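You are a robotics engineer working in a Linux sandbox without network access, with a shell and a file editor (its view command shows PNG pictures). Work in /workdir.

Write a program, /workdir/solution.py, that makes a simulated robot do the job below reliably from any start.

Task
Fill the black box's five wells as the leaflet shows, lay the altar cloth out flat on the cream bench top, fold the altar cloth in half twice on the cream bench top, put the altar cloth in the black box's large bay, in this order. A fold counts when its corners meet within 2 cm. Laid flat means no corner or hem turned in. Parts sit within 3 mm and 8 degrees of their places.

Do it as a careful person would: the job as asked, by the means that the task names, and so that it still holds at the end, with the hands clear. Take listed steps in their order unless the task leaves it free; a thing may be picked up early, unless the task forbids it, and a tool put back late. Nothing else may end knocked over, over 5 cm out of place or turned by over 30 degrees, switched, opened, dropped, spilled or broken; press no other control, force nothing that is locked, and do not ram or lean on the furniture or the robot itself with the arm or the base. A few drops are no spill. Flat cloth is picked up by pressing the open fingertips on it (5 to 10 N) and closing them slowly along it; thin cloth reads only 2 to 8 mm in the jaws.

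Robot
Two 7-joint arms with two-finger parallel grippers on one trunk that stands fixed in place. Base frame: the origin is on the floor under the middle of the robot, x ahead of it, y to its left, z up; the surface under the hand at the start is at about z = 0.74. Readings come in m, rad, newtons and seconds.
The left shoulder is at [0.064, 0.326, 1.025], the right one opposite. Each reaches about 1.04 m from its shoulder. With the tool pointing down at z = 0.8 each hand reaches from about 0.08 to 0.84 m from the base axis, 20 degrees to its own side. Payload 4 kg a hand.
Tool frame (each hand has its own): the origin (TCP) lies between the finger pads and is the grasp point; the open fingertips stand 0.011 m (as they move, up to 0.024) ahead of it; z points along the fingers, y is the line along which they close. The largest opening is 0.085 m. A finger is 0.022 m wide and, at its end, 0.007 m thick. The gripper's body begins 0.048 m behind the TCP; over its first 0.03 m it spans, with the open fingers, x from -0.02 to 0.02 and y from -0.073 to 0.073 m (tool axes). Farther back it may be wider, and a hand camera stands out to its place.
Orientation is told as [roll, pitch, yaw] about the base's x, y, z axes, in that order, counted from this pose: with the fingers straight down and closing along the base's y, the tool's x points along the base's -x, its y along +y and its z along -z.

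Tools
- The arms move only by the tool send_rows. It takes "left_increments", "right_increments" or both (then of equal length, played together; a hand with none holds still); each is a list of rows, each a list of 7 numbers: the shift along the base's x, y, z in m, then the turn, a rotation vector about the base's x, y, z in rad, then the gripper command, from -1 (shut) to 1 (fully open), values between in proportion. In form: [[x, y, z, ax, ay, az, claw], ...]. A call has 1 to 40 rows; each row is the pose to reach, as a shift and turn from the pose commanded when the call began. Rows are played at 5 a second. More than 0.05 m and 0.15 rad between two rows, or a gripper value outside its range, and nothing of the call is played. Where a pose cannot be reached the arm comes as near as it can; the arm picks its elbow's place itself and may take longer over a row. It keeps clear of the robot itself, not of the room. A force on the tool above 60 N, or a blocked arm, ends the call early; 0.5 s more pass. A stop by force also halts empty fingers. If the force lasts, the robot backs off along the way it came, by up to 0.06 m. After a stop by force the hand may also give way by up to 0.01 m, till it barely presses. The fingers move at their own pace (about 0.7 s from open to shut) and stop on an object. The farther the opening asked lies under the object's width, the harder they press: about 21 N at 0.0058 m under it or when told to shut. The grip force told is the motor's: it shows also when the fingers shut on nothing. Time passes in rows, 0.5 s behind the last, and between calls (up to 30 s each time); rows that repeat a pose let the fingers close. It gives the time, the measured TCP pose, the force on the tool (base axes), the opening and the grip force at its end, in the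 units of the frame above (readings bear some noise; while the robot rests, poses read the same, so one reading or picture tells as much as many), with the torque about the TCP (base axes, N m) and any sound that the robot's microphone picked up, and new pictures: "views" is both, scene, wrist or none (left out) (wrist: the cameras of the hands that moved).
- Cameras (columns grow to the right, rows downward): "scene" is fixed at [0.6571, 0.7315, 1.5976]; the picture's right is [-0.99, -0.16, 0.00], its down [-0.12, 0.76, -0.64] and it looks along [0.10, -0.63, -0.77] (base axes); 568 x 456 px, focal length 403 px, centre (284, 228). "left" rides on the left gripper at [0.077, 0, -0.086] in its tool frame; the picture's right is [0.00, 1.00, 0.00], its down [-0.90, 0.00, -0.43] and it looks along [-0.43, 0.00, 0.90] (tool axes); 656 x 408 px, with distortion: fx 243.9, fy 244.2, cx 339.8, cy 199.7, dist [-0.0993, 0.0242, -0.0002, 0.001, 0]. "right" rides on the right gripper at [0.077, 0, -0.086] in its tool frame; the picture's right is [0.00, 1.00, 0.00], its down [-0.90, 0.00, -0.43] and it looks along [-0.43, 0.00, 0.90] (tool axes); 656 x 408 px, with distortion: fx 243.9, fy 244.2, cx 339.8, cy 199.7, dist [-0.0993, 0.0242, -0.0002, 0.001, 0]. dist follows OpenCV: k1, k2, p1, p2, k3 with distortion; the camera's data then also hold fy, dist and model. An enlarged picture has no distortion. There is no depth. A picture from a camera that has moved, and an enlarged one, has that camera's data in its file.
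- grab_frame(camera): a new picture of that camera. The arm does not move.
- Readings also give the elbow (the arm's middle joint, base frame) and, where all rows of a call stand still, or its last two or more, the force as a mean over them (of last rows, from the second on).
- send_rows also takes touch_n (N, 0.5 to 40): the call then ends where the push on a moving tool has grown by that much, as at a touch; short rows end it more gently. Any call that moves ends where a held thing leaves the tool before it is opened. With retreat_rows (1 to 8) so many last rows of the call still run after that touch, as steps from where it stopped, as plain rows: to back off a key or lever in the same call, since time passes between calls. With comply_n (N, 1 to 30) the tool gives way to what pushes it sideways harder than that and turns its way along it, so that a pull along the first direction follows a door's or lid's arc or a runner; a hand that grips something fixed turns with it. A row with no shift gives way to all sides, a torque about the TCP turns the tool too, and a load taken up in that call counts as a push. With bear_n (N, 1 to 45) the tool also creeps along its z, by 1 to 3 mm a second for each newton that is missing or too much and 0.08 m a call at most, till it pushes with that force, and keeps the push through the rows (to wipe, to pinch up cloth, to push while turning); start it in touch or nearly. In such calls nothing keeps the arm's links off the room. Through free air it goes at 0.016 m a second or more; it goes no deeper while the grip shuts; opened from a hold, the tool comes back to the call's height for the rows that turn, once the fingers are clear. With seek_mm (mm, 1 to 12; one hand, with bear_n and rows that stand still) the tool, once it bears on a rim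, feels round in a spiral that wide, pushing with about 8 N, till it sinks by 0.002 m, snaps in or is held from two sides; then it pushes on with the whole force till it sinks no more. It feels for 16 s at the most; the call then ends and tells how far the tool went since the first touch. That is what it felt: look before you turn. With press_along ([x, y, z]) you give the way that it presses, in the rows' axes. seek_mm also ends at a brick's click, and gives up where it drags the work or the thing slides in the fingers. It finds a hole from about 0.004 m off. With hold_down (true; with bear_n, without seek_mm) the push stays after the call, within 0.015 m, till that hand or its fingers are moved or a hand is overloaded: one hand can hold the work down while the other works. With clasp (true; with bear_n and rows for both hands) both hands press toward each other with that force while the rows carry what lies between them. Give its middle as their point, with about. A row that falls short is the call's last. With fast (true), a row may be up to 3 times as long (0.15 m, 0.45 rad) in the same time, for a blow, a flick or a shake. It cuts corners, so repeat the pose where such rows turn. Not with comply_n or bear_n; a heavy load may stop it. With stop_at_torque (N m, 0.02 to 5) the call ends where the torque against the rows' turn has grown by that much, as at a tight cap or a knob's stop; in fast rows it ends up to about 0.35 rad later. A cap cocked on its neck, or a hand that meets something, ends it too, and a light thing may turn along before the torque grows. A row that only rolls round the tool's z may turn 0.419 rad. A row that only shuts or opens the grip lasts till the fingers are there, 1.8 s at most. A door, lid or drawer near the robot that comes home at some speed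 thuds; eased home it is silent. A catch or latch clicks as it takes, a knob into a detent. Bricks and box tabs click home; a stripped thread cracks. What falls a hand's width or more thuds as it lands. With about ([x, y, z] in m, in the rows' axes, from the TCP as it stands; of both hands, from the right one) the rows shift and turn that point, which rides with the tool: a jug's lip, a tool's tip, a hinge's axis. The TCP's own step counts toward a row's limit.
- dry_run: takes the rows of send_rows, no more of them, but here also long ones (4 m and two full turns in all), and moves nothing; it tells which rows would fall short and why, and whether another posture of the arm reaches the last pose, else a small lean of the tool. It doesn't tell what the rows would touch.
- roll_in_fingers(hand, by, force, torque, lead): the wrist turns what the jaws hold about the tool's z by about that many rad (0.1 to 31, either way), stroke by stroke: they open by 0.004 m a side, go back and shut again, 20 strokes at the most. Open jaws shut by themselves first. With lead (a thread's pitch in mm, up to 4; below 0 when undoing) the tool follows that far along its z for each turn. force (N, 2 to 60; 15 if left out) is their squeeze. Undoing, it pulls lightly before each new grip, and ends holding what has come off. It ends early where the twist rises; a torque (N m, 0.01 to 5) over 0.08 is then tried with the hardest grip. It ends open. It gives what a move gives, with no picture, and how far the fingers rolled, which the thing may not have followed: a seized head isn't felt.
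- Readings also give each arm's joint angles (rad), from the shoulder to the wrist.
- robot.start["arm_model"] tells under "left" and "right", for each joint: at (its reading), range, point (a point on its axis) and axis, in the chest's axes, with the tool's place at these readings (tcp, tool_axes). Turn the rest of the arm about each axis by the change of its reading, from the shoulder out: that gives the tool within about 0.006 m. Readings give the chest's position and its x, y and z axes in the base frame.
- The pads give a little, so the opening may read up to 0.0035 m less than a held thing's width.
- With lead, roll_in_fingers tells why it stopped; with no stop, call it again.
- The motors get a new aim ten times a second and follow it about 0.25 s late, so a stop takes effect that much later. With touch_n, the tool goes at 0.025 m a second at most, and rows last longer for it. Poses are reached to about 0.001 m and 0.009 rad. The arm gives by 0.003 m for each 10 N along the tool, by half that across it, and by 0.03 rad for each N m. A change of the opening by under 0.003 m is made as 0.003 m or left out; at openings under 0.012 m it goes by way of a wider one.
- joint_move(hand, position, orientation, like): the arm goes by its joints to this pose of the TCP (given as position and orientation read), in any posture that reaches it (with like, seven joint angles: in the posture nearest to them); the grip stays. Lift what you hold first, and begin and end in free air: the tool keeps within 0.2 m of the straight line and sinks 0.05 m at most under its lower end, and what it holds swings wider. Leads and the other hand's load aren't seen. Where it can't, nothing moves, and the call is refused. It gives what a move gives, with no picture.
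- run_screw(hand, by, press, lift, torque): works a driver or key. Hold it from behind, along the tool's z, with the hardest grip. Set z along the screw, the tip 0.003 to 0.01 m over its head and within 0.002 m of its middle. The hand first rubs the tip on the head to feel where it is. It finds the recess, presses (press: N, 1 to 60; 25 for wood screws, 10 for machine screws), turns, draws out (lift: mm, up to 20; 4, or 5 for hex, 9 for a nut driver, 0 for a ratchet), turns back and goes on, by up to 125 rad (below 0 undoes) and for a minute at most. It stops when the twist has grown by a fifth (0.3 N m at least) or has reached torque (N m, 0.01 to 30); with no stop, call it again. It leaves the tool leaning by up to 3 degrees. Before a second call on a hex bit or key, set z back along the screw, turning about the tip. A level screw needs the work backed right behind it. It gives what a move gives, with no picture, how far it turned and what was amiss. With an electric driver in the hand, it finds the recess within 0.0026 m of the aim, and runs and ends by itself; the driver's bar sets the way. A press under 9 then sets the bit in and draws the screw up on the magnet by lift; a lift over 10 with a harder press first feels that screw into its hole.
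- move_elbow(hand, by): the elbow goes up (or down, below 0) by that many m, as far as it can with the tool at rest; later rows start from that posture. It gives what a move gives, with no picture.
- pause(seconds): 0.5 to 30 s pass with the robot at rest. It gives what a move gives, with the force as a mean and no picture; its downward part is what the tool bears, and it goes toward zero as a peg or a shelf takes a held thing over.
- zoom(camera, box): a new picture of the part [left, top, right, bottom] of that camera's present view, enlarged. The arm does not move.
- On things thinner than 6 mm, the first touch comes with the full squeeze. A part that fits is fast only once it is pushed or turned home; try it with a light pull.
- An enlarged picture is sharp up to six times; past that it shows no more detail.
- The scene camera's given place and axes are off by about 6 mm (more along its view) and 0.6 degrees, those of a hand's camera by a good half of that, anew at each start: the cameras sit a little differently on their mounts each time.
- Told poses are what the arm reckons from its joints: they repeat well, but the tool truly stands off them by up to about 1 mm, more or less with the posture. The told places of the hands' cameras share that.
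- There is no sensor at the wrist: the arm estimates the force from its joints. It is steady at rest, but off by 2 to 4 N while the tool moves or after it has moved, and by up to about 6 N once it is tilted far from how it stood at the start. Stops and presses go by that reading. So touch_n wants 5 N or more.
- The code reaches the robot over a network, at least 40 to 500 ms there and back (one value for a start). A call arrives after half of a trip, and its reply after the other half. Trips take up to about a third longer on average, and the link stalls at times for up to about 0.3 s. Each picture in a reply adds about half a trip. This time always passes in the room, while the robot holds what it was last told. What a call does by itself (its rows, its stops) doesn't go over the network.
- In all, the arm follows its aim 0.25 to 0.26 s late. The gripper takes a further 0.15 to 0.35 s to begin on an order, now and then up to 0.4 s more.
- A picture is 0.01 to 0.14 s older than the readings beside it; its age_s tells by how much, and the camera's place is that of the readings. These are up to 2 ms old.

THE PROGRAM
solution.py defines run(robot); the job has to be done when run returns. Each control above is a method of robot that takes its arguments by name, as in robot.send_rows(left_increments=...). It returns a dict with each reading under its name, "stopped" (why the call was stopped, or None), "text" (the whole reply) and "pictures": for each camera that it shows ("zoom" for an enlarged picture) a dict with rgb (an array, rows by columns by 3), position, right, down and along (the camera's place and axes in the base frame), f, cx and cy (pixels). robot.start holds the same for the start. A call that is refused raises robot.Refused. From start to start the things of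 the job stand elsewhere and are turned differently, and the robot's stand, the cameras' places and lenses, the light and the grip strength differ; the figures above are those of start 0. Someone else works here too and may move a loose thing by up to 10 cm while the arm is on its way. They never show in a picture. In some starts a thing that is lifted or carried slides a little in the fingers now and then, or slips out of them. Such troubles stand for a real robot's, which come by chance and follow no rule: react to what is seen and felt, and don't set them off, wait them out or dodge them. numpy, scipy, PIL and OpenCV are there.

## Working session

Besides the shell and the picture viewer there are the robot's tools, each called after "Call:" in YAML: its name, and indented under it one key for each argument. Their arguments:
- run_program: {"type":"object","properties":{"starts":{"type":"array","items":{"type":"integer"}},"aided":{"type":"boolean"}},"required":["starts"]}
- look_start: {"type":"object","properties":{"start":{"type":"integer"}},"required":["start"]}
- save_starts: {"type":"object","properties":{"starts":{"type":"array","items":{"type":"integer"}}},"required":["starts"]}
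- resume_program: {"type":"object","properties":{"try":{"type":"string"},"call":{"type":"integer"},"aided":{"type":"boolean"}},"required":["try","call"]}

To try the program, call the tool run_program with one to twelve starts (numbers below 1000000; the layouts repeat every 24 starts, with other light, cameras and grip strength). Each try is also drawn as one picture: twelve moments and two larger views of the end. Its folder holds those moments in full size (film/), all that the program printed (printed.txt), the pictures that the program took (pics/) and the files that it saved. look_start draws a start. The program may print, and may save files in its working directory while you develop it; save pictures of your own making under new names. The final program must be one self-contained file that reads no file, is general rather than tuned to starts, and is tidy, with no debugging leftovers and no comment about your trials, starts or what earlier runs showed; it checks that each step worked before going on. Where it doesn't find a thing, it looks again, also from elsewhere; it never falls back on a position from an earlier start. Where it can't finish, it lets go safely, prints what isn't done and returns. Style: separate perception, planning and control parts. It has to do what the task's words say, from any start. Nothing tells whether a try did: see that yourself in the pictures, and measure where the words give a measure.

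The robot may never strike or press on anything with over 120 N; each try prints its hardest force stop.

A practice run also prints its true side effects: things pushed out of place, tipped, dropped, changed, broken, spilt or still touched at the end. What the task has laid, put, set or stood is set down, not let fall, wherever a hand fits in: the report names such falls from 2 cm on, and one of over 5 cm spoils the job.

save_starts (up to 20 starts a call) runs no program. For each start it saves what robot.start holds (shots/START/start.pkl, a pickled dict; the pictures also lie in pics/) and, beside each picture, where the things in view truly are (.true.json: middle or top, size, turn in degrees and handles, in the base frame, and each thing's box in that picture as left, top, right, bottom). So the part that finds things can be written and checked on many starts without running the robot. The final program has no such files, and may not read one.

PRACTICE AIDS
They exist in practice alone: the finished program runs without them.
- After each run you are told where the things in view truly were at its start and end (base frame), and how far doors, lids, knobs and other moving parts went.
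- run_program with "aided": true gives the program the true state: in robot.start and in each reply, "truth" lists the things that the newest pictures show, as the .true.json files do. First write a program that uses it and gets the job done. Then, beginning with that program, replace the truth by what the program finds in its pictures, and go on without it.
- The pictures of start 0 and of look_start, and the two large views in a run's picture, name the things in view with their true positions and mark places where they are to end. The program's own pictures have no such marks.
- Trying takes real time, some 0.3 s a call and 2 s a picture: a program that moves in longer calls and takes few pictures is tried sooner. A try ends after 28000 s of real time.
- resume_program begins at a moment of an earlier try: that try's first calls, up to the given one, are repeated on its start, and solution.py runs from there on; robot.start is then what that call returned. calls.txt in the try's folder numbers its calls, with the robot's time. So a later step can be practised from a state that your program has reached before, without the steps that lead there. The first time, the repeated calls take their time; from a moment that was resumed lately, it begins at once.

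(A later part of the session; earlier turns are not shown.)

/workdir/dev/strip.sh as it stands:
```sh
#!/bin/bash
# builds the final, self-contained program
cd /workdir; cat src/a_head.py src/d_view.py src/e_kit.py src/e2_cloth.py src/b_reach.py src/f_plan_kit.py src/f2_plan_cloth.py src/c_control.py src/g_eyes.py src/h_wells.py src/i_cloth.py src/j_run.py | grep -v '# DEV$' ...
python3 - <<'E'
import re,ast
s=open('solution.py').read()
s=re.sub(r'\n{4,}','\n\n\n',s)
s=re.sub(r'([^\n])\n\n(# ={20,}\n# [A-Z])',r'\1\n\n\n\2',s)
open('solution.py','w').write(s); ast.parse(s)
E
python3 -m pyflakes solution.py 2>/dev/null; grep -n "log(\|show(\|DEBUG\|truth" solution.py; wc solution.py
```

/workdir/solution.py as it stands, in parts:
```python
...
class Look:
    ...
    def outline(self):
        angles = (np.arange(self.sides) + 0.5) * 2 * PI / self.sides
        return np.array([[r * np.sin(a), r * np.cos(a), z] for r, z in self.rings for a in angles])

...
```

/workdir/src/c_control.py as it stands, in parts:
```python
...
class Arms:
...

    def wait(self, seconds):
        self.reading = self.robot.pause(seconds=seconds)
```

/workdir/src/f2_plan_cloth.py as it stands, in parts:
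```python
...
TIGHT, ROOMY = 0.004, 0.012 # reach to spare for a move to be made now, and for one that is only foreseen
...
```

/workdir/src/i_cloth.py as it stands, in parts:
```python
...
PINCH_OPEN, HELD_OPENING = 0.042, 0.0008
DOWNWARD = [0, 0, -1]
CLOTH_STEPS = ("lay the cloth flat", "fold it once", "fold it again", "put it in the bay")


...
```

```bash
cd /workdir && sed -n 1,300p src/f2_plan_cloth.py
```

```text
# ======================================================================================
# Planning: the cloth
# ======================================================================================

TOUCH_Z = 0.765     # of the TCP when the fingertips stand on the bench
HELD_BELOW = 0.018  # from the TCP down to the pinched cloth
TIGHT, ROOMY = 0.004, 0.012 # reach to spare for a move to be made now, and for one that is only foreseen
OVER_CLOTH, ARMS_BERTH = 0.85, 0.04
CORNER_INSET, CORNER_LEAN = 0.035, 0.35
WIPE_OPEN, WIPE_INSET, WIPE_BEYOND, WIPE_LEANS = 0.013, 0.028, 0.003, (0.25, 0.38, 0.5, 0.65, 0.8)


@dataclass(frozen=True)
class Sweep:
    """How held cloth is lifted and laid down again."""
    lift: tuple       # the held line's shift toward the trailing side, and its height, before it travels
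    waypoints: tuple  # its distance from where it ends, its height, the hands' tilt, and their further swing for reach
    lead: float       # the laid cloth reaches from this far before the held line
    trail: float      # to this far behind it
    width: float
    border: float     # bench left free before it


# Just after the hem has met the bench the way down is shallow, so that the hem trails and is not turned under.
HANG = Sweep((0.0, 1.0), ((0.42, 1.2, 0.3, 1.1), (0.4, 1.165, 0.3, 1.1), (0.35, 1.14, 0.3, 1.1), (0.2, 0.99, 0.3, 0.8),
                          (0.05, 0.82, 0.15, 0.5), (0.0, 0.773, 0.0, 0.5)), 0.03, 0.39, 0.22, 0.05)
SPREAD = Sweep((0.0, 0.95), ((0.32, 1.075, 0.5, 1.0), (0.31, 1.05, 0.5, 1.0), (0.27, 1.033, 0.5, 1.0), (0.16, 0.925, 0.4, 0.8),
                             (0.05, 0.808, 0.15, 0.4), (0.0, 0.771, 0.0, 0.3)), 0.025, 0.291, 0.316, 0.025)
UNFURL = Sweep((0.0, 0.95), ((0.27, 1.02, 0.3, 1.0), (0.26, 0.985, 0.3, 1.0), (0.22, 0.965, 0.3, 1.0), (0.14, 0.895, 0.25, 0.8),
                             (0.05, 0.805, 0.1, 0.5), (0.0, 0.772, 0.0, 0.4)), 0.02, 0.22, 0.44, 0.02)


@dataclass(frozen=True)
class Flap:
    """A part of the cloth that is slid out over the bench's edge, to be taken by its faces."""
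    ends: tuple    # choices of the corners round the flap, with those opposite; the best first
    length: float  # of the cloth between the jaws
    play: float    # by which that may be off


HEM = Flap((([0, 1], [3, 2]), ([1, 2], [0, 3]), ([2, 3], [1, 0]), ([3, 0], [2, 1])), 0.022, 0.007)
SHORT_END = Flap((([2, 1], [3, 0]), ([3, 0], [2, 1])), 0.022, 0.007)
OPEN_CORNER = Flap((([0], [2]),), 0.038, 0.009)


@dataclass(frozen=True)
class Lay:
    """How a flap is laid on the rest of the cloth."""
    aside: float    # the flap is laid this far to one side, since the next step shifts it back
    opening: float
    arc: tuple      # its place ahead of and above the crease, as shares of its length, with the least and greatest tilt
    ending: tuple   # the advance, height and tilts where the fingers let go, and as they draw away


# A long hem that leans back between the jaws would fall back when it is let go, so for it they end upright.
ONE_LAYER = Lay(-0.003, 0.05, ((-0.52, 0.6, 0.35, 0.7), (0.03, 0.92, 0.2, 0.4), (0.58, 0.575, 0.1, 0.2)),
                ((-0.0015, 0.014, 0.0, 0.0), (0.0325, 0.022, 0.0, 0.2), (0.0385, 0.064, 0.1, 0.3)))
TWO_LAYERS = Lay(0.005, 0.04, ((-0.52, 0.6, 0.35, 0.7), (0.03, 0.92, 0.15, 0.35), (0.6, 0.575, -0.05, 0.05)),
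                 ((0.004, 0.014, -0.05, -0.05), (0.024, 0.022, -0.05, 0.2), (0.034, 0.064, 0.05, 0.35)))
DRAWS = 0.06, 0.085, 0.11
SLACKS = 0.0, 0.3, 0.55, 0.62, 0.7, 0.85
STUB = 0.017   # the held cloth runs straight on for this far beyond the fingertips
SHORT = 0.031  # it is set down this short of the far end; let go, the flap falls on to there
EDGE_TILT, EDGE_OPEN, EDGE_GAP, EDGE_DIP = 1.0, 0.07, 0.004, 0.043
HEM_SEAT, END_SEAT = 0.13, 0.072         # from the middle of a hem to each hand; from a half's open corner to the hand
SLIDE_LAG, SLIDE_LAG_TURN = 0.003, 0.03  # of the cloth behind the fingertips that slide it
HALF_Z, QUARTER_Z = BENCH_Z + 0.005, BENCH_Z + 0.008


@dataclass
class Slide:
    """The poses {hand: poses} of fingertips that press on the cloth with this opening, and where it then lies."""
    strokes: dict
    opening: float
    patch: np.ndarray


@dataclass
class Carry:
    """The poses {hand: pose} for taking a flap, lifting it, laying it down and drawing away with this opening;
    and where the cloth then lies."""
    grip: list
    lift: list
    lay: list
    leave: list
    opening: float
    patch: np.ndarray

    @classmethod
    def along(cls, routes, lifts, opening, patch):
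        """From each hand's poses: five for the grip, so many for the lift, the rest but two for laying down."""
        poses = [dict(zip(routes, together)) for together in zip(*routes.values())]
        return cls(poses[:5], poses[5:5 + lifts], poses[5 + lifts:-2], poses[-2:], opening, patch)

    def onto(self, patch):
        """The same carry, laid down on a patch that lies a little elsewhere."""
        swing = turn((bearing(patch[1] - patch[0]) - bearing(self.patch[1] - self.patch[0])) * UP)
        lay, leave = ([{hand: (patch[0] + swing @ (at - self.patch[0]), swing @ axes) for hand, (at, axes) in poses.items()}
                       for poses in route] for route in (self.lay, self.leave))
        return Carry(self.grip, self.lift, lay, leave, self.opening, patch)


def tipped(way, angle):
    """The turn that swings downward fingers toward this bearing."""
    return turn(-angle * heading(way + PI / 2))


def by_tips(point, way, tilt, side, splay=0.0, opening=0.0):
    """The pose with the lower fingertip at the point. The fingers tilt toward `way` and close in that upright plane,
    unless they have taken the flap turned aside by `splay`."""
    axes = tipped(way, tilt - EDGE_TILT) @ tipped(way + splay, EDGE_TILT) @ tool(way + splay + side * PI / 2)
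    return point + opening / 2 * np.sign(axes[2, 1]) * axes[:, 1] - (0.024 - 1.6 * opening ** 2) * axes[:, 2], axes


def tips_route(hand, stations, side, splay, margin, stub=0.0, **limits):
    """The poses for these stations (point, way, least tilt, greatest tilt), or None if one is out of reach.
    The fingertips stay behind the points by what the stub of cloth before them makes up."""
    route = []
    for point, way, least, most in reversed(stations):
        poses = (by_tips(point - stub * np.sin(tilt) * heading(way), way, tilt, side, splay)
                 for tilt in np.arange(least, most + 0.01, 0.05))
        route.insert(0, next((pose for pose in poses if spare_reach(hand, *pose, **limits) > margin), None))
        if not route[0]:
            return None
    return route


def hands_apart(poses, berth=0.015):
    """Whether the two arms with their hands and cameras keep this far from each other, uncrossed."""
    if len(poses) < 2:
        return True
    balls = []
    for hand in HANDS:
        at, axes = poses[hand]
        wrist = at - WRIST_TO_TCP * axes[:, 2]
        elbow = wrist - FOREARM * forearm_way(wrist - SHOULDER[hand])
        balls.append(np.vstack([np.linspace(wrist, elbow, 6), np.linspace(elbow, SHOULDER[hand], 7)[1:3],
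                                at - np.outer((0.05, 0.12, 0.18, 0.24), axes[:, 2]), at + axes @ CAMERA_SEAT]))
    radii = np.array([0.053] * 8 + [0.04, 0.042, 0.048, 0.048, 0.03])
    gaps = np.linalg.norm(balls[0][:, None] - balls[1], axis=-1) - radii[:, None] - radii
    return gaps.min() > berth and balls[0][0, 1] > balls[1][0, 1] - 0.04


@dataclass
class Pinch:
    """Where the fingers gather a ridge of cloth, the bearing of the ridge on the camera's side and the lean along it."""
    point: np.ndarray
    facing: float
    lean: float

    def pose(self, z=TOUCH_Z):
        return at_height(self.point, z), tool(self.facing, self.lean)


def pinches_along(hand, point, ridge, leans, margin):
    """The pinches in reach whose fingers lean along the ridge by these angles; the camera stays on the upper side."""
    options = [Pinch(point, wrap(ridge + flip), lean * np.cos(flip)) for lean in leans for flip in (0.0, PI)]
    return [pinch for pinch in options if pinch.lean > -0.2 and reaches(hand, *pinch.pose(), margin)]


@dataclass
class Hold:
    """The pinches {hand: Pinch} that hold the cloth, and a frame on their line that heads the way it is to trail."""
    pinches: dict
    line: Frame

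    def poses(self, line, z, tilt, slack, margin):
        """The hands' poses with the held line brought to `line` at this height, or None."""
        poses = {}
        for hand, pinch in self.pinches.items():
            point = line.point(*self.line.local(pinch.point), z - HELD_BELOW)
            held = -HELD_BELOW * pinch.pose()[1][2]
            axes = tipped(line.yaw, tilt) @ tool(pinch.facing + line.yaw - self.line.yaw, pinch.lean)
            swings = (tipped(bearing(point - SHOULDER[hand]), swing) @ axes for swing in np.arange(0, slack + 0.01, 0.1))
            poses[hand] = next(((point - swung @ held, swung) for swung in swings
                                if spare_reach(hand, point - swung @ held, swung) > margin), None)
            if not poses[hand]:
                return None
        return poses if hands_apart(poses) else None

    def route(self, goal, sweep, margin):
        """The hands' poses from the lift on until the cloth is laid with its held line on `goal`, or None."""
        back, top, tilt, slack = sweep.waypoints[0]
        swing, lifted = wrap(goal.yaw - self.line.yaw), self.line.point(sweep.lift[0], 0, 0)
        stations = [(Frame((1 - share) * lifted + share * goal.point(back, 0, 0), self.line.yaw + share * swing),
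                     top if share else sweep.lift[1], share * tilt, slack)
                    for share in np.linspace(0, 1, 3 + int(abs(swing) / 0.45))[:-1]]
        stations += [(Frame(goal.point(back, 0, 0), goal.yaw), *rest) for back, *rest in sweep.waypoints]
        route = []
        for station in reversed(stations):
            route.insert(0, self.poses(*station, margin))
            if not route[0]:
                return None
        return route


@dataclass(frozen=True)
class Stretch:
    """A way to hang the cloth from two corners."""
    span: float   # between the hands when the cloth is taut
    splay: float  # between each corner's bisector and the way the cloth trails
    sweep: Sweep

    def hold(self, pinches, corners, width):
        """The hold on the corners {hand: Corner}, the left one as seen along the trail first, with the hands this far apart."""
        first, second = (pinches[hand].point for hand in corners)
        line, square = Frame((first + second) / 2, bearing(second - first) + PI / 2), {}
        for (hand, corner), side in zip(corners.items(), (1, -1)):
            flipped = np.cos(pinches[hand].facing - corner.inward) < 0
            square[hand] = Pinch(line.point(0, side * width / 2, 0), line.yaw - side * self.splay + PI * flipped,
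                                 0.0 if flipped else CORNER_LEAN)
        return Hold(square, line)


BY_EDGE, BY_DIAGONAL = Stretch(0.245, PI / 4, SPREAD), Stretch(0.375, PI / 2, UNFURL)


def footprint(goal, sweep, trail=None):
    """The laid cloth's corners, counter-clockwise from the left end of the held side."""
    lead, trail, half = -sweep.lead, trail or sweep.trail, sweep.width / 2
    return np.array([goal.point(*corner, goal.origin[2]) for corner in ((lead, half), (lead, -half), (trail, -half), (trail, half))])


def handholds(outline, attempt):
    """The outline's corners, the most promising first, and after them places within it."""
    lots = np.random.default_rng(attempt)
    corners = sorted(outline.corners(), key=lambda corner: -corner.merit - 0.1 * attempt * lots.random())
    return corners + [Corner(outline.middle + share * (point - outline.middle), bearing(outline.middle - point), 0.0)
                      for share in (0.3, 0.7) for point in outline.points[::30]]


class Layout:
    """Plans where on the bench the cloth is worked, so that each later step stays in reach."""

    def __init__(self, bench, box, box_hand, usual, berth=ARMS_BERTH, slack=0.0):
        """With `usual`, only the leans of the hands that suit each step best are tried.
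        With `slack`, one hand may lay the hem down tilted so much more, and the other makes up for it."""
        self.bench, self.box, self.box_hand, self.usual, self.berth, self.slack = bench, box, box_hand, usual, berth, slack
        self.places = {}

    def leans(self, best, others):
        return best if self.usual else best + others

    def side_by_side(self, poses):
        """Whether both hands can come down to these poses together."""
        return all(hands_apart({hand: (at_height(at, z), axes) for hand, (at, axes) in poses.items()}, self.berth)
                   for z in (TOUCH_Z, OVER_CLOTH))

    def is_free(self, quad, border=0.01, gap=0.04):
        """Whether the four-sided patch lies on the bench's front half, this far from its edge and from the box."""
        rim = np.vstack([np.linspace(a, b, 8) for a, b in zip(quad, np.roll(quad, 1, 0))])
        wells = np.array([well_of(self.box, part) for part in PARTS])
        aheads = self.bench.local(rim)[:, 0]
        return (border < aheads.min() and aheads.max() < 0.38 and box_clearance(self.box, rim).min() > gap
                and np.linalg.norm(rim[:, None] - wells, axis=-1).min() > 0.11)

    def is_clear(self, point):
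        """Whether fingertips can press here: on the bench beside the box, or well inside its bay."""
        return (0.012 < self.bench.local(point)[0] < 0.38 and box_clearance(self.box, point) > 0.05
                or np.abs(self.box.local(point)).max() < BAY_HALF - 0.055)

    def goals(self, sweep):
        """Free places for the held line, those first that lie near both arms with the cloth trailing away from it."""
        if sweep not in self.places:
            options, depth = [], sweep.lead + sweep.trail
            for quarter, ahead, left in itertools.product(range(4), (0.0, 0.035, 0.08), np.arange(-0.6, 0.61, 0.03)):
                way = self.bench.yaw + quarter * PI / 2
                middle = self.bench.point(sweep.border + ahead + (sweep.width if quarter % 2 else depth) / 2, left, BENCH_Z)
                goal = Frame(middle + (sweep.lead - depth / 2) * heading(way), way)
                if self.is_free(footprint(goal, sweep, max(sweep.trail, sweep.waypoints[1][0]))):
                    options.append((max(span(middle, SHOULDER[hand]) for hand in HANDS) + 0.1 * abs(wrap(way)), goal))
            self.places[sweep] = [goal for _, goal in sorted(options, key=lambda option: option[0])]
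        return self.places[sweep]

    def lay(self, hold, sweep):
        """A goal and the route that lays the held cloth there, or None."""
        if hold.poses(hold.line, sweep.lift[1], 0.0, sweep.waypoints[0][3], TIGHT):
            for goal in self.goals(sweep):
                route = hold.route(goal, sweep, TIGHT)
                if route:
                    return goal, route
        return None

    def landing(self, point):
        """Places where hanging cloth can be set down, the nearest to this point first."""
        spots = self.bench.grid([0.1], np.arange(-0.5, 0.51, 0.03), BENCH_Z)[0]
        return sorted(spots, key=lambda spot: span(spot, point) + (box_clearance(self.box, spot) < 0.18))

    # ---- spreading

    def corner_pinches(self, hand, corner):
        point = corner.point + CORNER_INSET * heading(corner.inward)
        return [pinch for askew in (0.0, 0.5, -0.5) if self.is_clear(point) for pinch in
                pinches_along(hand, point, corner.inward + askew, (CORNER_LEAN, 0.1, 0.6, -0.35, -0.6), TIGHT)]

    def stretch(self, stretch, first, second):
        """Which hand takes which of the two corners, and how: (stretch, {hand: Corner}, {hand: Pinch}) or None."""
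        for hands in sorted(itertools.permutations(HANDS), key=lambda hands: (second.point - first.point)[1] * OUTWARD[hands[0]]):
```

```bash
cd /workdir && sed -n 300,570p src/f2_plan_cloth.py
```

```text
        for hands in sorted(itertools.permutations(HANDS), key=lambda hands: (second.point - first.point)[1] * OUTWARD[hands[0]]):
            corners = dict(zip(hands, (first, second)))
            for pair in itertools.product(*(self.corner_pinches(hand, corners[hand])[:4] for hand in hands)):
                pinches = dict(zip(hands, pair))
                hold = stretch.hold(pinches, corners, stretch.span)
                if (self.side_by_side({hand: pinch.pose() for hand, pinch in pinches.items()})
                        and all(turns_freely(hand, pinches[hand], hold.pinches[hand]) for hand in hands)
                        and hold.poses(hold.line, 0.86, 0.0, 0.6, TIGHT) and self.lay(hold, stretch.sweep)):
                    return stretch, corners, pinches
        return None

    def by_edge(self, outline, attempt):
        """The most promising stretch between neighbouring corners. Later attempts draw lots between close ones,
        so that none repeats for ever."""
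        corners = outline.triangle() or [corner for corner in outline.corners()
                                         if corner.merit > 0.4 and outline.share > MOSTLY_OPEN]
        lots = np.random.default_rng(attempt)
        pairs = [(first, second) for first, second in zip(corners, corners[1:] + corners[:1])
                 if 0.24 < span(first.point, second.point) < CLOTH_SIDE + 0.015]
        pairs.sort(key=lambda pair: -pair[0].merit - pair[1].merit - 0.1 * attempt * lots.random()
                   - 0.2 * np.sin(self.bench.yaw - bearing(pair[1].point - pair[0].point)))
        return next(filter(None, (self.stretch(BY_EDGE, *pair) for pair in pairs)), None)

    def by_diagonal(self, outline):
        """The stretch between the ends of a cloth that lies so long that these must be opposite corners.
        The triangle is to point at the robot, for then it opens away from it."""
        ends = sorted(outline.tips(outline.farthest), key=lambda end: self.bench.local(end.point)[1])
        return self.stretch(BY_DIAGONAL, *ends) if span(ends[0].point, ends[1].point) > 0.368 else None

    def by_corner(self, corners):
        """The hold on the first of these corners that a hand can take, with the goal and route that lay the cloth out."""
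        for corner in corners:
            for hand in sorted(HANDS, key=lambda hand: span(corner.point, SHOULDER[hand])):
                for pinch in self.corner_pinches(hand, corner)[:1]:
                    hold = Hold({hand: pinch}, Frame(pinch.point, corner.inward))
                    plan = self.lay(hold, HANG)
                    if plan:
                        return hold, *plan
        return None

    def wipe(self, hand, corner, goal, least_lean=0.0):
        """The poses that slide the corner under the fingertips until it lies like the goal, or None."""
        ends = [end.point + WIPE_INSET * heading(end.inward) for end in (corner, goal)]
        swing, poses = np.clip(wrap(goal.inward - corner.inward), -1.2, 1.2), []
        for share in np.linspace(0, 1, 4):
            at = at_height((1 - share) * ends[0] + share * ends[1], TOUCH_Z)
            away, facing = bearing(at - SHOULDER[hand]), bearing(ends[0] - SHOULDER[hand]) + (share - 0.5) * swing
            leaning = (tipped(away, lean) @ tool(facing) for lean in WIPE_LEANS if lean >= least_lean and self.is_clear(at))
            poses.append(next(((at, axes) for axes in leaning if reaches(hand, at, axes, TIGHT)), None))
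        return poses if all(poses) else None

    def wipes(self, moves):
        """Hands for the first of these moves (corner, goal) that one can make, and for a second along with it."""
        alone = [(hand, move) for move in moves for hand in sorted(HANDS, key=lambda hand: span(move[1].point, SHOULDER[hand]))
                 if self.wipe(hand, *move)]
        if not alone:
            return None
        hand, first = alone[0]
        leans = sorted(itertools.product((0.0, 0.5, 0.8), repeat=2), key=sum)
        for second in (move for move in moves if move is not first):
            orders = sorted(itertools.permutations(HANDS), key=lambda hands: (second[1].point - first[1].point)[1] * OUTWARD[hands[0]])
            for least, hands in itertools.product(leans, orders):
                wipes = {hand: self.wipe(hand, *move, lean) for hand, move, lean in zip(hands, (first, second), least)}
                if all(wipes.values()) and all(self.side_by_side(dict(zip(wipes, poses))) for poses in zip(*wipes.values())):
                    return wipes
        return {hand: self.wipe(hand, *first)}

    def draw_out(self, outline):
        """The wipe that draws a plain, outlying corner of the heap along the bench, to the side where there is room."""
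        left = self.bench.local(outline.middle)[1]
        side = np.sign(self.bench.local(self.box.origin)[1] + 0.45 - left)
        outlying = [(corner.merit + 5 * out, corner) for corner in outline.corners()
                    for out in [side * (self.bench.local(corner.point)[1] - left)] if out > 0.03 and corner.merit > 0.6]
        for (_, corner), length in itertools.product(sorted(outlying, key=lambda option: -option[0]), (0.3, 0.25, 0.2)):
            goal = self.bench.point(0.16, left + side * length, BENCH_Z)
            wipes = self.wipes([(corner, Corner(goal, bearing(outline.middle - goal), 1.0))])
            if wipes:
                return wipes
        return None

    def squares(self, near=0.0):
        """The places where the flat cloth can be folded, the nearest to this place along the edge first."""
        for left in sorted(np.arange(-0.6, 0.61, 0.015), key=lambda left: abs(left - near)):
            square = footprint(Frame(self.bench.point(SPREAD.border + SPREAD.lead, left, BENCH_Z), self.bench.yaw), SPREAD)
            if self.is_free(square, gap=0.03) and self.foldable(square, ROOMY):
                yield square

    def square_up(self, outline):
        """The wipes that bring two corners onto a square that can be folded: those that lie far off, or else
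        the two opposite ones that most need drawing apart."""
        corners = outline.four_corners()
        points = np.array([corner.point for corner in corners or ()])
        for square in self.squares(self.bench.local(points.mean(0))[1]) if corners else ():
            square = in_order_of(points, square)
            outward = (square - square.mean(0)) / span(square[0], square.mean(0))
            ways = np.linalg.norm(square - points, axis=1)
            gains = ((square - points) * outward).sum(1) + 0.3 * ways
            order = np.argsort(-ways if np.sort(ways)[-2] > 0.1 else -gains - 100 * (gains + np.roll(gains, 2)))
            return self.wipes([(corners[k], Corner(square[k] + WIPE_BEYOND * outward[k], bearing(-outward[k]), 1.0)) for k in order])
        return None

    # ---- folding

    def straighten(self, outline):
        """The wipe that draws a kink out of the stack by its far corner, or None."""
        tip = max(outline.points[list(outline.farthest)], key=lambda point: self.bench.local(point)[0])
        inward = bearing(outline.middle - tip)
        return self.wipes([(Corner(tip, inward, 1.0), Corner(tip - 0.06 * heading(inward), inward, 1.0))])

    def slide(self, quad, middle, swing, margin):
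        """The poses {hand: poses} that slide the stack under the fingertips to this place and turn it so far; or None."""
        start, left = quad.mean(0), self.bench.local(middle)[1]
        pivots = [(start + middle) / 2] * int(abs(swing) < 0.3)
        pivots += [self.bench.point(span(quad[0], start), left + shift, BENCH_Z) for shift in (0, 0.04, -0.04, 0.08, -0.08)]
        shares = np.r_[0, np.linspace(0.15, 1, 1 + int(abs(swing) / 0.4)), 1] * (swing + SLIDE_LAG_TURN * np.tanh(10 * swing))
        for leans, pivot in itertools.product(((0.0,), (0.0, 0.15, -0.15, 0.3, -0.3, 0.45)), pivots):
            points = [start, *[pivot] * (len(shares) - 2), middle + SLIDE_LAG * unit(at_height(middle - pivot, 0) + 1e-9)]
            if not all(self.is_free(moved(quad, *station), -0.06, 0.02) for station in list(zip(points, shares))[1:]):
                continue
            for hand, aside in itertools.product(sorted(HANDS, key=lambda hand: span(pivot, SHOULDER[hand])), (0, 0.5, -0.5)):
                facing = bearing(pivot - SHOULDER[hand]) - 0.25 * OUTWARD[hand] - swing / 2 + aside
                poses = [next((pose for pose in (pressing(point, facing + share, lean) for lean in leans)
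                               if reaches(hand, *pose, margin)), None) for point, share in zip(points, shares)]
                if all(poses):
                    return {hand: poses}
        return None

    def placing(self, quad, flap, ends, left):
        """The middle and the turn with which the cloth's flap overhangs at this place along the edge."""
        tip, back = (quad[corners] for corners in ends)
        across = bearing(tip[1] - tip[0]) + PI / 2 if flap is HEM else bearing(back.mean(0) - tip.mean(0))
        overhang = flap.length + EDGE_GAP
        return self.bench.point(span(tip.mean(0), back.mean(0)) / 2 - overhang, left, BENCH_Z), wrap(self.bench.yaw - across)

    def slide_out(self, quad, flap, then, margin):
        """The slide that makes the flap overhang where the step `then` can follow, or None."""
        here = self.bench.local(quad.mean(0))[1]
        options = itertools.product(range(len(flap.ends)), np.r_[here, np.arange(-0.6, 0.61, 0.02)])
        for end, left in sorted(options, key=lambda option: abs(option[1] - here) + 2 * option[0]):
            middle, swing = self.placing(quad, flap, flap.ends[end], left)
            patch = moved(quad, middle, swing)
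            if self.is_free(patch, -0.06, 0.025) and then(self, patch, margin + 0.008):
                strokes = self.slide(quad, middle, swing, margin)
                if strokes:
                    return Slide(strokes, EDGE_OPEN, patch)
        return None

    def foldable(self, quad, margin, shift=0.0):
        """Where the flat cloth lies once it is drawn straight over the edge and shifted along it, if it can be folded there."""
        middle, swing = self.placing(quad, HEM, self.nearest_end(quad, HEM), self.bench.local(quad.mean(0))[1] + shift)
        patch = moved(quad, middle, swing)
        return abs(swing) < 0.2 and self.is_free(patch, -0.06, 0.025) and self.first_fold(patch, margin + 0.008) and [patch]

    def slide_flat(self, quad, margin):
        """The slide that makes a hem overhang, or None. One layer would buckle if pushed, so it is drawn by two corners."""
        def seat(cloth, k, beyond):
            inward = bearing(cloth.mean(0) - cloth[k])
            return Corner(cloth[k] + 0.035 * (k in near) * heading(self.bench.yaw) - beyond * heading(inward), inward, 1.0)

        near, far = self.nearest_end(quad, HEM)
        leading = far if self.room(quad[near].mean(0), 0.0) > HEM.length + HEM.play else near
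        for shift in (0.0, -0.015, 0.015, -0.03, 0.03, -0.045, 0.045):
            for patch in self.foldable(quad, margin, shift) or []:
                strokes = self.wipes([(seat(quad, k, 0.0), seat(patch, k, 0.002)) for k in leading])
                if strokes and len(strokes) == 2:
                    return Slide(strokes, WIPE_OPEN, patch)
        return None

    def slide_half(self, quad, margin):
        return self.slide_out(quad, SHORT_END, Layout.second_fold, margin)

    def slide_quarter(self, quad, margin):
        return self.slide_out(quad, OPEN_CORNER, Layout.stow, margin)

    def nearest_end(self, quad, flap):
        return min(flap.ends, key=lambda ends: self.bench.local(quad[ends[0]].mean(0))[0])

    def lip(self, flap, tip, back, splay=0.0):
        """If the cloth from `back` to `tip` overhangs as the flap should: a frame where the fingertips meet on it."""
        way = bearing(back - tip)
        if abs(wrap(way - self.bench.yaw)) > 0.12 or abs(self.room(tip, 0.0) - flap.length) > flap.play:
            return None
        return Frame(at_height(tip + self.room(tip, splay) * heading(way), BENCH_Z + 0.002), way)

    def room(self, point, splay):
        """How far a fingertip can go on from this point toward the bench's edge."""
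        return -self.bench.local(point)[0] - EDGE_GAP - 0.011 * abs(np.sin(splay))

    def edge_grip(self, hand, lip, side, splay, margin):
        """The poses that bring the lower finger in under the drooping flap, raise it and shut the jaws; or None."""
        grip = []
        for ahead, rise, opening in ((-0.033, 0.02, EDGE_OPEN), (-0.033, -EDGE_DIP, EDGE_OPEN),
                                     (0, -EDGE_DIP, EDGE_OPEN), (0, 0, EDGE_OPEN), (0, 0.003, 0.0)):
            grip.append(by_tips(lip.point(ahead, 0, lip.origin[2] + rise), lip.yaw, EDGE_TILT, side, splay, opening))
            if spare_reach(hand, *grip[-1]) <= margin:
                return None
        return grip

    def double(self, hand, flap, tip, back, lay, draw, margin, splay=0.0, pull=0.0):
        """One hand's poses that take the overhanging tip, pull it outward by `pull`, draw the cloth nearer by `draw`,
        lay the tip on the point `back` and draw away; or None."""
        lip, side, slack = self.lip(flap, tip, back, splay), -OUTWARD[hand], self.slack * (flap is HEM)
        if not lip:
            return None
        crease, arm = span(lip.origin, back) - CLOTH_SIDE / 2 - draw, CLOTH_SIDE / 2 - span(tip, lip.origin)
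        arc = [(STUB - draw, 0.02, 0.35, 0.35)] + [(crease + ahead * arm, rise * arm, *tilts) for ahead, rise, *tilts in lay.arc]
        arc += [(crease + CLOTH_SIDE / 2 - SHORT + ahead, rise, least - 0.7 * slack, most) for ahead, rise, least, most in lay.ending]
        stations = [(lip.point(ahead, -side * pull, back[2] + rise), lip.yaw, least, most + slack) for ahead, rise, least, most in arc]
        grip = self.edge_grip(hand, lip, side, splay, margin)
        route = grip and tips_route(hand, stations, side, splay, margin, STUB)
        return route and grip + route

    def first_fold(self, quad, margin):
        """The carry that lays the overhanging hem on the opposite one, or None. The crease joins the patch's first two corners."""
        hem, back = (quad[corners] for corners in self.nearest_end(quad, HEM))
        pull, splays = 0.003 + (CLOTH_SIDE - span(*hem)) / 2, self.leans((0.0, 0.1, 0.2, 0.3), (0.38, 0.45, 0.52, -0.15, -0.3))
        for draw in DRAWS[-1:] if self.slack else DRAWS:
            routes = {}
            for hand in HANDS:
                seats = [side.mean(0) + (OUTWARD[hand] * HEM_SEAT + aside) * unit(side[0] - side[1])
                         for side, aside in ((hem, 0.0), (back, ONE_LAYER.aside))]
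                options = (self.double(hand, HEM, *seats, ONE_LAYER, draw, margin, OUTWARD[hand] * splay, pull) for splay in splays)
                routes[hand] = next(filter(None, options), None)
                if not routes[hand]:
                    break
            if all(routes.values()) and span(*(at - WRIST_TO_TCP * axes[:, 2] for (at, axes), *_ in routes.values())) > 0.14:
                patch = np.vstack([(hem + back) / 2, back[::-1]]) - draw * unit(back.mean(0) - hem.mean(0))
                return Carry.along(routes, 3, ONE_LAYER.opening, patch + (HALF_Z - patch[0, 2]) * UP)
        return None

    def second_fold(self, quad, margin):
        """The carry that lays the half's overhanging end on its other one, or None. All layers end at the patch's first corner."""
        near, far = self.nearest_end(quad, SHORT_END)
        tip, back = (quad[k] + (END_SEAT - aside) * unit(quad[creased] - quad[k])
                     for (k, creased), aside in ((near, 0.0), (far, TWO_LAYERS.aside)))
        creased = (quad[[1, 3]] + quad[[0, 2]]) / 2
        patch = np.array([quad[3], quad[0], *creased] if 3 in far else [quad[2], *creased[::-1], quad[1]])
        for draw, hand in itertools.product(DRAWS, sorted(HANDS, key=lambda hand: span(tip, SHOULDER[hand]))):
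            route = self.double(hand, SHORT_END, tip, back, TWO_LAYERS, draw, margin)
            if route:
                return Carry.along({hand: route}, 3, TWO_LAYERS.opening, patch + (QUARTER_Z - patch[0, 2]) * UP - draw * unit(back - tip))
        return None

    def stow(self, quad, margin):
        """The carry that takes the quarter by its first corner and trails it across the bay toward the wells; or None."""
        hand, lip = self.box_hand, self.lip(OPEN_CORNER, quad[0], quad[2])
        if not lip:
            return None
        side = max((1, -1), key=lambda side: np.cos(self.box.yaw + side * 0.75 * PI - self.bench.yaw))
        bay = Frame(self.box.origin, self.box.yaw + side * 0.75 * PI)
        stations = [(lip.point(0.05, 0, 0.847), lip.yaw, 0.75, 0.9), (lip.point(0.11, 0, 0.98), lip.yaw, 0.45, 0.8)]
        stations += [(bay.point(ahead, 0, z), bay.yaw, tilt, tilt + slack) for ahead, z, tilt, slack in (
            (0.07, 0.98, 0.45, 0.45), (0.1, 0.93, 0.45, 0.45), (0.084, 0.908, 0.45, 0.4), (0.036, 0.86, 0.45, 0.3),
            (-0.012, 0.806, 0.4, 0.2), (-0.053, 0.764, 0.3, 0.1))]
        grip, route = self.edge_grip(hand, lip, side, 0.0, margin), tips_route(hand, stations, side, 0.0, margin, most_twist=2.95)
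        if not (grip and route):
            return None
        leave = [(route[-1][0] + rise * UP, route[-1][1]) for rise in (0.008, 0.07)]
        return Carry.along({hand: grip + route + leave}, 3, 0.025, moved(quad + 0.005 * UP, bay.origin, bay.yaw - lip.yaw))


def pressing(point, facing, lean):
    """The pose whose wide open fingertips stand on either side of the point."""
    return at_height(point - 0.017 * np.sin(lean) * heading(facing), TOUCH_Z), tool(facing, lean)


def turns_freely(hand, before, after):
    """Whether the wrist gets from one pinch's facing to the other's the short way round."""
    return abs(free_facing(hand, *before.pose(), before.facing) - free_facing(hand, *after.pose(), after.facing)) < PI
```

```bash
cd /workdir && cat src/e2_cloth.py; cat dev/k.py
```

```text
# ======================================================================================
# Perception: the cloth
# ======================================================================================

CLOTH_SIDE = 0.316
OUTLINE_STEP = 0.002
MOSTLY_OPEN = 0.64  # a share of the cloth that no doubled one shows


@dataclass
class Corner:
    """A pointed place of the cloth's outline, the bearing of its bisector, and how much it looks like a true corner."""
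    point: np.ndarray
    inward: float
    merit: float


@dataclass
class Outline:
    """The cloth's outline in a picture, counter-clockwise in even steps, and which of its points are no hidden stretch."""
    view: View
    points: np.ndarray
    sure: np.ndarray

    @property
    def area(self):
        return cv2.contourArea(self.points[:, :2].astype(np.float32))

    @property
    def share(self):
        return self.area / CLOTH_SIDE ** 2

    @property
    def middle(self):
        moments = cv2.moments(self.points[:, :2].astype(np.float32))
        return np.array([moments["m10"] / moments["m00"], moments["m01"] / moments["m00"], self.points[0, 2]])

    def chords(self, length):
        """From each point, the vectors to the points this far on and this far back."""
        count = round(length / OUTLINE_STEP)
        return np.roll(self.points, -count, 0) - self.points, np.roll(self.points, count, 0) - self.points

    def angles(self, length):
        on, back = self.chords(length)
        return (np.arctan2(back[:, 1], back[:, 0]) - np.arctan2(on[:, 1], on[:, 0])) % (2 * PI)

    def corners(self):
        """The pointed places, in their order round the outline."""
        fine, coarse, (on, back) = self.angles(0.01), self.angles(0.034), self.chords(0.034)
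        sharpness, corners = fine + self.angles(0.02), []
        for index in np.flatnonzero((fine < 2.15) & (coarse < 2.2)):
            near = np.arange(index - 10, index + 11) % len(fine)
            if sharpness[index] == sharpness[near].min() and self.sure[near[4:-4]].mean() > 0.8:
                blunt, rounded = coarse[index] - PI / 2, fine[index] - min(coarse[index], PI / 2)
                merit = 1 - max(0.8 * blunt, -0.3 * blunt) - 1.2 * max(rounded - 0.25, 0)
                corners.append(Corner(self.points[index], bearing(unit(on[index]) + unit(back[index])), merit))
        return [corner for corner in corners if corner.merit > 0]

    def tips(self, indices):
        """These places as corners, whatever their shape, in their order round the outline."""
        on, back = self.chords(0.06)
        return [Corner(self.points[index], bearing(unit(on[index]) + unit(back[index])), 1.0) for index in sorted(indices)]

    @property
    def farthest(self):
        spans = np.linalg.norm(self.points[:, None] - self.points, axis=-1)
        return np.unravel_index(spans.argmax(), spans.shape)

    @property
    def triangles(self):
        """The signed area that each point makes with the two that lie farthest apart."""
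        first, second = self.points[list(self.farthest)]
        return np.cross(self.points - first, second - first)[:, 2] / 2

    def triangle(self):
        """The three corners of a cloth that lies doubled along its diagonal, or None."""
        areas = np.abs(self.triangles)
        fits = span(*self.points[list(self.farthest)]) > 0.37 and self.area < 1.3 * areas.max()
        return self.tips([*self.farthest, areas.argmax()]) if fits else None

    def four_corners(self):
        """The four pointed places that are likeliest to be the corners of a mostly open cloth, or None."""
        def merit(corners):
            points = np.array([corner.point for corner in corners])
            area = cv2.contourArea(points[:, :2].astype(np.float32)) / self.area
            return sum(corner.merit for corner in corners) + 3 * area if sides_of(points).max() < CLOTH_SIDE + 0.02 else 0

        best = max(itertools.combinations(self.corners(), 4), key=merit, default=None)
        if best and merit(best) > 3.8:
            return best
        return self.tips([*self.farthest, self.triangles.argmax(), self.triangles.argmin()]) if self.share > MOSTLY_OPEN else None

    def quad(self):
        """The corners of the four-sided figure that the outline is nearest to, counter-clockwise."""
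        quad = np.c_[cv2.boxPoints(cv2.minAreaRect((self.points[:, :2] * 1000).astype(np.float32))) / 1000,
                     np.full(4, self.points[0, 2])]
        for reach in (0.03, 0.012):
            refined = []
            for before, corner, after in zip(np.roll(quad, 1, 0), quad, np.roll(quad, -1, 0)):
                normals, offsets = [], []
                for other in (before, after):
                    side = Frame(corner, bearing(other - corner))
                    along, off = side.local(self.points).T
                    used = self.sure & (along > 0.016) & (along < 0.085) & (np.abs(off) < reach)
                    slope, offset = np.polyfit(along[used], off[used], 1) if used.sum() > 12 else (0.0, 0.0)
                    normals.append(heading(side.yaw + PI / 2 + np.arctan(slope))[:2])
                    offsets.append(normals[-1] @ side.point(0, offset, 0)[:2])
                refined.append(at_height(np.linalg.lstsq(np.array(normals), offsets, rcond=None)[0], corner[2]))
            quad = np.array(refined)
        return quad

    def departures(self, quad):
        """How far each point strays from the four-sided figure."""
        return np.abs(beyond(quad, self.points))

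    def lighting(self, points):
        """How brightly the cloth is lit at this grid of points, and which of them are free of its print."""
        pixels = self.view.project(points)
        plain = self.view.sample(cv2.erode(self.view.mask("purple").astype(np.float32), disc(2)), pixels) > 0.99
        return np.log(self.view.sample(self.view.shade[2], pixels) + 0.01), plain

    def fallen_back(self, quad):
        """A flap that has fallen back casts dark lines on the cloth. The number of the corner nearest to such lines, or None."""
        points = Frame(quad[0], bearing(quad[1] - quad[0])).grid(*(np.arange(0, side, 0.001) for side in sides_of(quad)[:2]), quad[0, 2])
        light, plain = self.lighting(points)
        wide, narrow = (cv2.GaussianBlur(light * plain, (0, 0), size) / (cv2.GaussianBlur(np.float32(plain), (0, 0), size) + 1e-4)
                        for size in (5, 1.2))
        inner = np.s_[30:-30, 30:-30]
        lines = points[inner][((wide - narrow) * plain)[inner] > 0.045]
        log("lines", len(lines))  # DEV
        return int(np.linalg.norm(quad - lines.mean(0), axis=1).argmin()) if len(lines) > 100 else None

    def ledge(self, corner, other, length):
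        """Where a lower layer stands out, it lies in the shade of the upper one. The plainest such step in shade
        along this length of the side from the corner toward the other: how far in it lies, and its depth."""
        side, insets = Frame(corner, bearing(other - corner)), np.arange(-0.003, 0.034, 0.0005)
        inward = np.sign(side.local(self.middle)[1])
        light, plain = self.lighting(side.grid(np.arange(0.004, length, 0.001), inward * insets, corner[2]))
        steps = cv2.blur((light[:, 6:] - light[:, :-6]) * (plain[:, 6:] & plain[:, :-6]), (1, 13))
        plainest = np.argsort(steps.max(1))[len(steps) // 2:]
        return float(np.median(insets[3 + steps.argmax(1)[plainest]])), float(np.median(steps.max(1)[plainest]))


def sides_of(quad):
    return np.linalg.norm(np.roll(quad, -1, 0) - quad, axis=1)


def corner_of(quad, k):
    return Corner(quad[k], bearing(unit(quad[k - 1] - quad[k]) + unit(quad[k - 3] - quad[k])), 1.0)


def beyond_sides(quad, points):
    """How far each point lies outside each side of the counter-clockwise figure; below 0 it lies inside."""
    normals = np.cross(np.roll(quad, -1, 0) - quad, UP) / sides_of(quad)[:, None]
    return ((points[:, None] - quad) * normals).sum(-1)


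def beyond(quad, points):
    return beyond_sides(quad, points).max(1)


def moved(quad, middle, swing):
    return at_height(middle, quad[0, 2]) + (quad - quad.mean(0)) @ turn(swing * UP).T


def in_order_of(model, quad):
    """The same corners, beginning with the one that answers to the model's first."""
    return max((np.roll(quad, k, 0) for k in range(4)), key=lambda rolled: (rolled * (model - model.mean(0))).sum())


def find_cloth(view, z=BENCH_Z + 0.002):
    """The outline of the purple cloth with its gold print, as it lies at this height; or None."""
    purple = tidied(view.mask("purple"), 1, 0)
    pieces = blobs(purple, 300)
    if not pieces:
        return None
    size = view.pixel_size(view.on_level(pieces[0].mean(0), z))
    hull = cv2.morphologyEx(purple.astype(np.uint8), cv2.MORPH_CLOSE, disc(0.02 / size)) > 0
    cloth = tidied(purple | (hull & view.mask("print", "dark")), 0, max(2, 0.004 / size))
    pixels = max(cv2.findContours(cloth.astype(np.uint8), cv2.RETR_EXTERNAL, cv2.CHAIN_APPROX_NONE)[0],
                 key=cv2.contourArea)[:, 0].astype(float)
    pixels = np.mean([np.roll(pixels, shift, 0) for shift in range(-1, 2)], 0)
    points = view.on_level(pixels, z)
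    if cv2.contourArea(points[:, :2].astype(np.float32), oriented=True) < 0:
        points = points[::-1]
    lengths = np.r_[0, np.cumsum(np.linalg.norm(np.diff(points, axis=0), axis=1))]
    marks = np.arange(0, lengths[-1], OUTLINE_STEP)
    outline = Outline(view, np.column_stack([np.interp(marks, lengths, column) for column in points.T]), None)
    if not 0.005 < outline.area < 0.13:
        return None
    on, back = outline.chords(0.006)
    beside = view.project(outline.points + np.cross(on - back, UP) * max(0.4, 4 * size / 0.012))
    outline.sure = view.inside(beside) & (view.sample(view.mask("ground", "print").astype(np.float32), beside[None])[0] > 0.5)
    return outline


def lies_flat(outline):
    """Whether the outline is the cloth's whole square, with no corner or hem turned in."""
    quad = outline.quad()
    tips = np.linalg.norm(outline.points[:, None] - quad, axis=-1).min(0)
    return (outline.share > 0.93 and sides_of(quad).min() > 0.95 * CLOTH_SIDE
            and tips.max() < 0.008 and outline.departures(quad).max() < 0.009 and outline.sure.mean() > 0.85)


def lies_neatly(outline, quad, model, open_corners, play):
    """Whether the layers meet at these corners of the outline's figure, and it is at most this much larger than the model."""
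    excess = sides_of(quad) - sides_of(model)
    ledges = [[outline.ledge(quad[k], quad[k - by], length) for by in (1, 3)] for k in open_corners for length in (0.05, 0.11)]
    gaps = [np.hypot(*(inset * (depth > 0.09) for inset, depth in pair)) for pair in ledges]
    log("neat?", sides_of(quad), outline.departures(quad).max(), "gaps", np.array(gaps), quad[:, :2])  # DEV
    return (-0.02 < excess.min() and excess.max() < play and outline.departures(quad).max() < 0.016
            and max(gaps) < 0.022 and outline.fallen_back(quad) not in open_corners)


def fit_rim(model, points, middle, least_share):
    """The model patch moved from this middle until its rim runs through the points.
    None if it does not, or if they make up less than this share of it."""
    if len(points) * OUTLINE_STEP < least_share * sides_of(model).sum():
        return None
    fit = least_squares(lambda move: beyond(moved(model, move, move[2]), points), [*middle[:2], 0.0],
                        loss="soft_l1", f_scale=0.002)
    log("fit", fit.x, np.percentile(np.abs(fit.fun), [50, 90, 100]))  # DEV
    return moved(model, fit.x, fit.x[2]) if np.percentile(np.abs(fit.fun), 90) < 0.008 else None


def fit_patch(outline, model, bench):
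    """The model patch moved onto the outline, of which a part may droop over the bench's edge; None if they differ."""
    return fit_rim(model, outline.points[outline.sure & (bench.local(outline.points)[:, 0] > 0.01)], outline.middle, 0.6)


def fit_lower_layer(view, model):
    """The model patch moved onto its far side and a corner, which show beneath the lifted hem; or None."""
    outline, far = find_cloth(view), Frame(model[2:].mean(0), bearing(model[3] - model[0]))
    if not outline:
        return None
    used = outline.sure & (np.abs(beyond(model, outline.points)) < 0.025) & (far.local(outline.points)[:, 0] > -0.07)
    return fit_rim(model, outline.points[used], model.mean(0), 0.18)
import sys,glob,re,numpy as np
# per run: layer offsets after each fold, in the cloth's own axes
for d in sorted(glob.glob(f'/workdir/runs/{sys.argv[1]}_start*'),key=lambda d:int(d.split('start')[-1])):
    out=[]
    try: L=open(d+'/log.txt').read().split('\n')
    except: continue
    for l in L:
        if '] left open' in l:
            c=np.array([list(map(int,m.split())) for m in re.findall(r'\(([-\d ]+)\)',l)]); g=list(map(int,l.split(')')[-1].split()))
            if sorted(g)[2]>200: out.append('H(%d %d)'%tuple(sorted(g)[:2]))
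            else:
                o=np.argsort(c[:,2],kind='stable'); out.append('Q%d'%max(g)+'['+' '.join('%d:%+d,%+d'%(k,*(c[k]-c[o[0]])[:2]) for k in range(4) if k!=o[0])+']')
        if 'AGAIN' in l: out.append('AGAIN')
    n=sum('flat?' in l for l in L); w=sum('] wipe {' in l for l in L)
    print('%3s'%d.split('start')[-1],'f%d w%d'%(n,w),*out,open(d+'/printed.txt').read().strip()[-40:].replace('\n',' '))
```

```bash
cd /workdir && python3 - <<'E'
p='src/i_cloth.py'; s=open(p).read()
s=s.replace('''DOWNWARD = [0, 0, -1]
''','''DOWNWARD = [0, 0, -1]
PATIENCE = 750  # seconds after which laying the cloth flat is given up
''')
s=s.replace('''                return quad
            share = outline.share
''','''                return quad
            if self.arms.reading["time_s"] > PATIENCE:
                break
            share = outline.share
''')
open(p,'w').write(s)
p='src/f2_plan_cloth.py'; s=open(p).read()
s=s.replace('TIGHT, ROOMY = 0.004, 0.012 # reach','TIGHT, ROOMY = 0.004, 0.012  # reach')
open(p,'w').write(s)
E
dev/strip.sh; cat > dev/unused.py <<'E'
import ast,collections,re
s=open('/workdir/solution.py').read(); t=ast.parse(s)
words=collections.Counter(re.findall(r'[A-Za-z_]\w*',re.sub(r'""".*?"""|#.*','',s,flags=re.S if 0 else 0)))
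defs=set()
for n in ast.walk(t):
    if isinstance(n,(ast.FunctionDef,ast.ClassDef)): defs.add(n.name)
for n in t.body:
    if isinstance(n,ast.Assign):
        for x in ast.walk(n.targets[0]):
            if isinstance(x,ast.Name): defs.add(x.id)
uses=collections.Counter()
for n in ast.walk(t):
    if isinstance(n,ast.Name) and isinstance(n.ctx,ast.Load): uses[n.id]+=1
    if isinstance(n,ast.Attribute) and isinstance(n.ctx,ast.Load): uses[n.attr]+=1
print('unused',[d for d in defs if not uses[d] and not d.startswith('__')])
import builtins,symtable
def walk(tb,out):
    for sy in tb.get_symbols():
        if sy.is_global() and sy.is_referenced(): out.add(sy.get_name())
    for c in tb.get_children(): walk(c,out)
top=symtable.symtable(s,'s','exec'); g=set(); walk(top,g)
have={sy.get_name() for sy in top.get_symbols() if sy.is_assigned() or sy.is_imported()}
print('undefined',g-have-set(dir(builtins)))
for f in ast.walk(t):
    if isinstance(f,ast.FunctionDef):
        st={n.id for n in ast.walk(f) if isinstance(n,ast.Name) and isinstance(n.ctx,ast.Store)}|{a.arg for a in f.args.args}
        ld={n.id for n in ast.walk(f) if isinstance(n,ast.Name) and isinstance(n.ctx,ast.Load)}
        u=st-ld-{'_','self','cls'}
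        if u: print('local unused',f.name,u)
print('longest',max(map(len,s.split('\n'))))
E
python3 dev/unused.py
```

```text
126:    logs = np.log((rgb + 4) / (white + 4).astype(np.float32))
695:        return np.log(self.view.sample(self.view.shade[2], pixels) + 0.01), plain
  2418  14433 123047 solution.py
unused ['wait', 'run']
undefined set()
longest 138
```

```bash
cd /workdir && grep -n "\.wait(" src/*.py dev/e6*.py | head; python3 - <<'E'
p='src/c_control.py'; s=open(p).read()
s=s.replace('''

    def wait(self, seconds):
        self.reading = self.robot.pause(seconds=seconds)
''','\n')
open(p,'w').write(s)
E
tail -5 src/c_control.py; dev/strip.sh; python3 dev/unused.py; cp solution.py tmp/final_116.py
```

```text
        """Go by the joints into the elbow-up posture with the wrist mid-range."""
        angles = Rotation.from_matrix(axes @ TOOL_DOWN).as_euler("xyz")
        self.reading = self.robot.joint_move(hand=hand, position=list(map(float, at)),
                                             orientation=list(map(float, angles)), like=easy_posture(hand, at))

126:    logs = np.log((rgb + 4) / (white + 4).astype(np.float32))
695:        return np.log(self.view.sample(self.view.shade[2], pixels) + 0.01), plain
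  2415  14427 122960 solution.py
unused ['run']
undefined set()
longest 138
```

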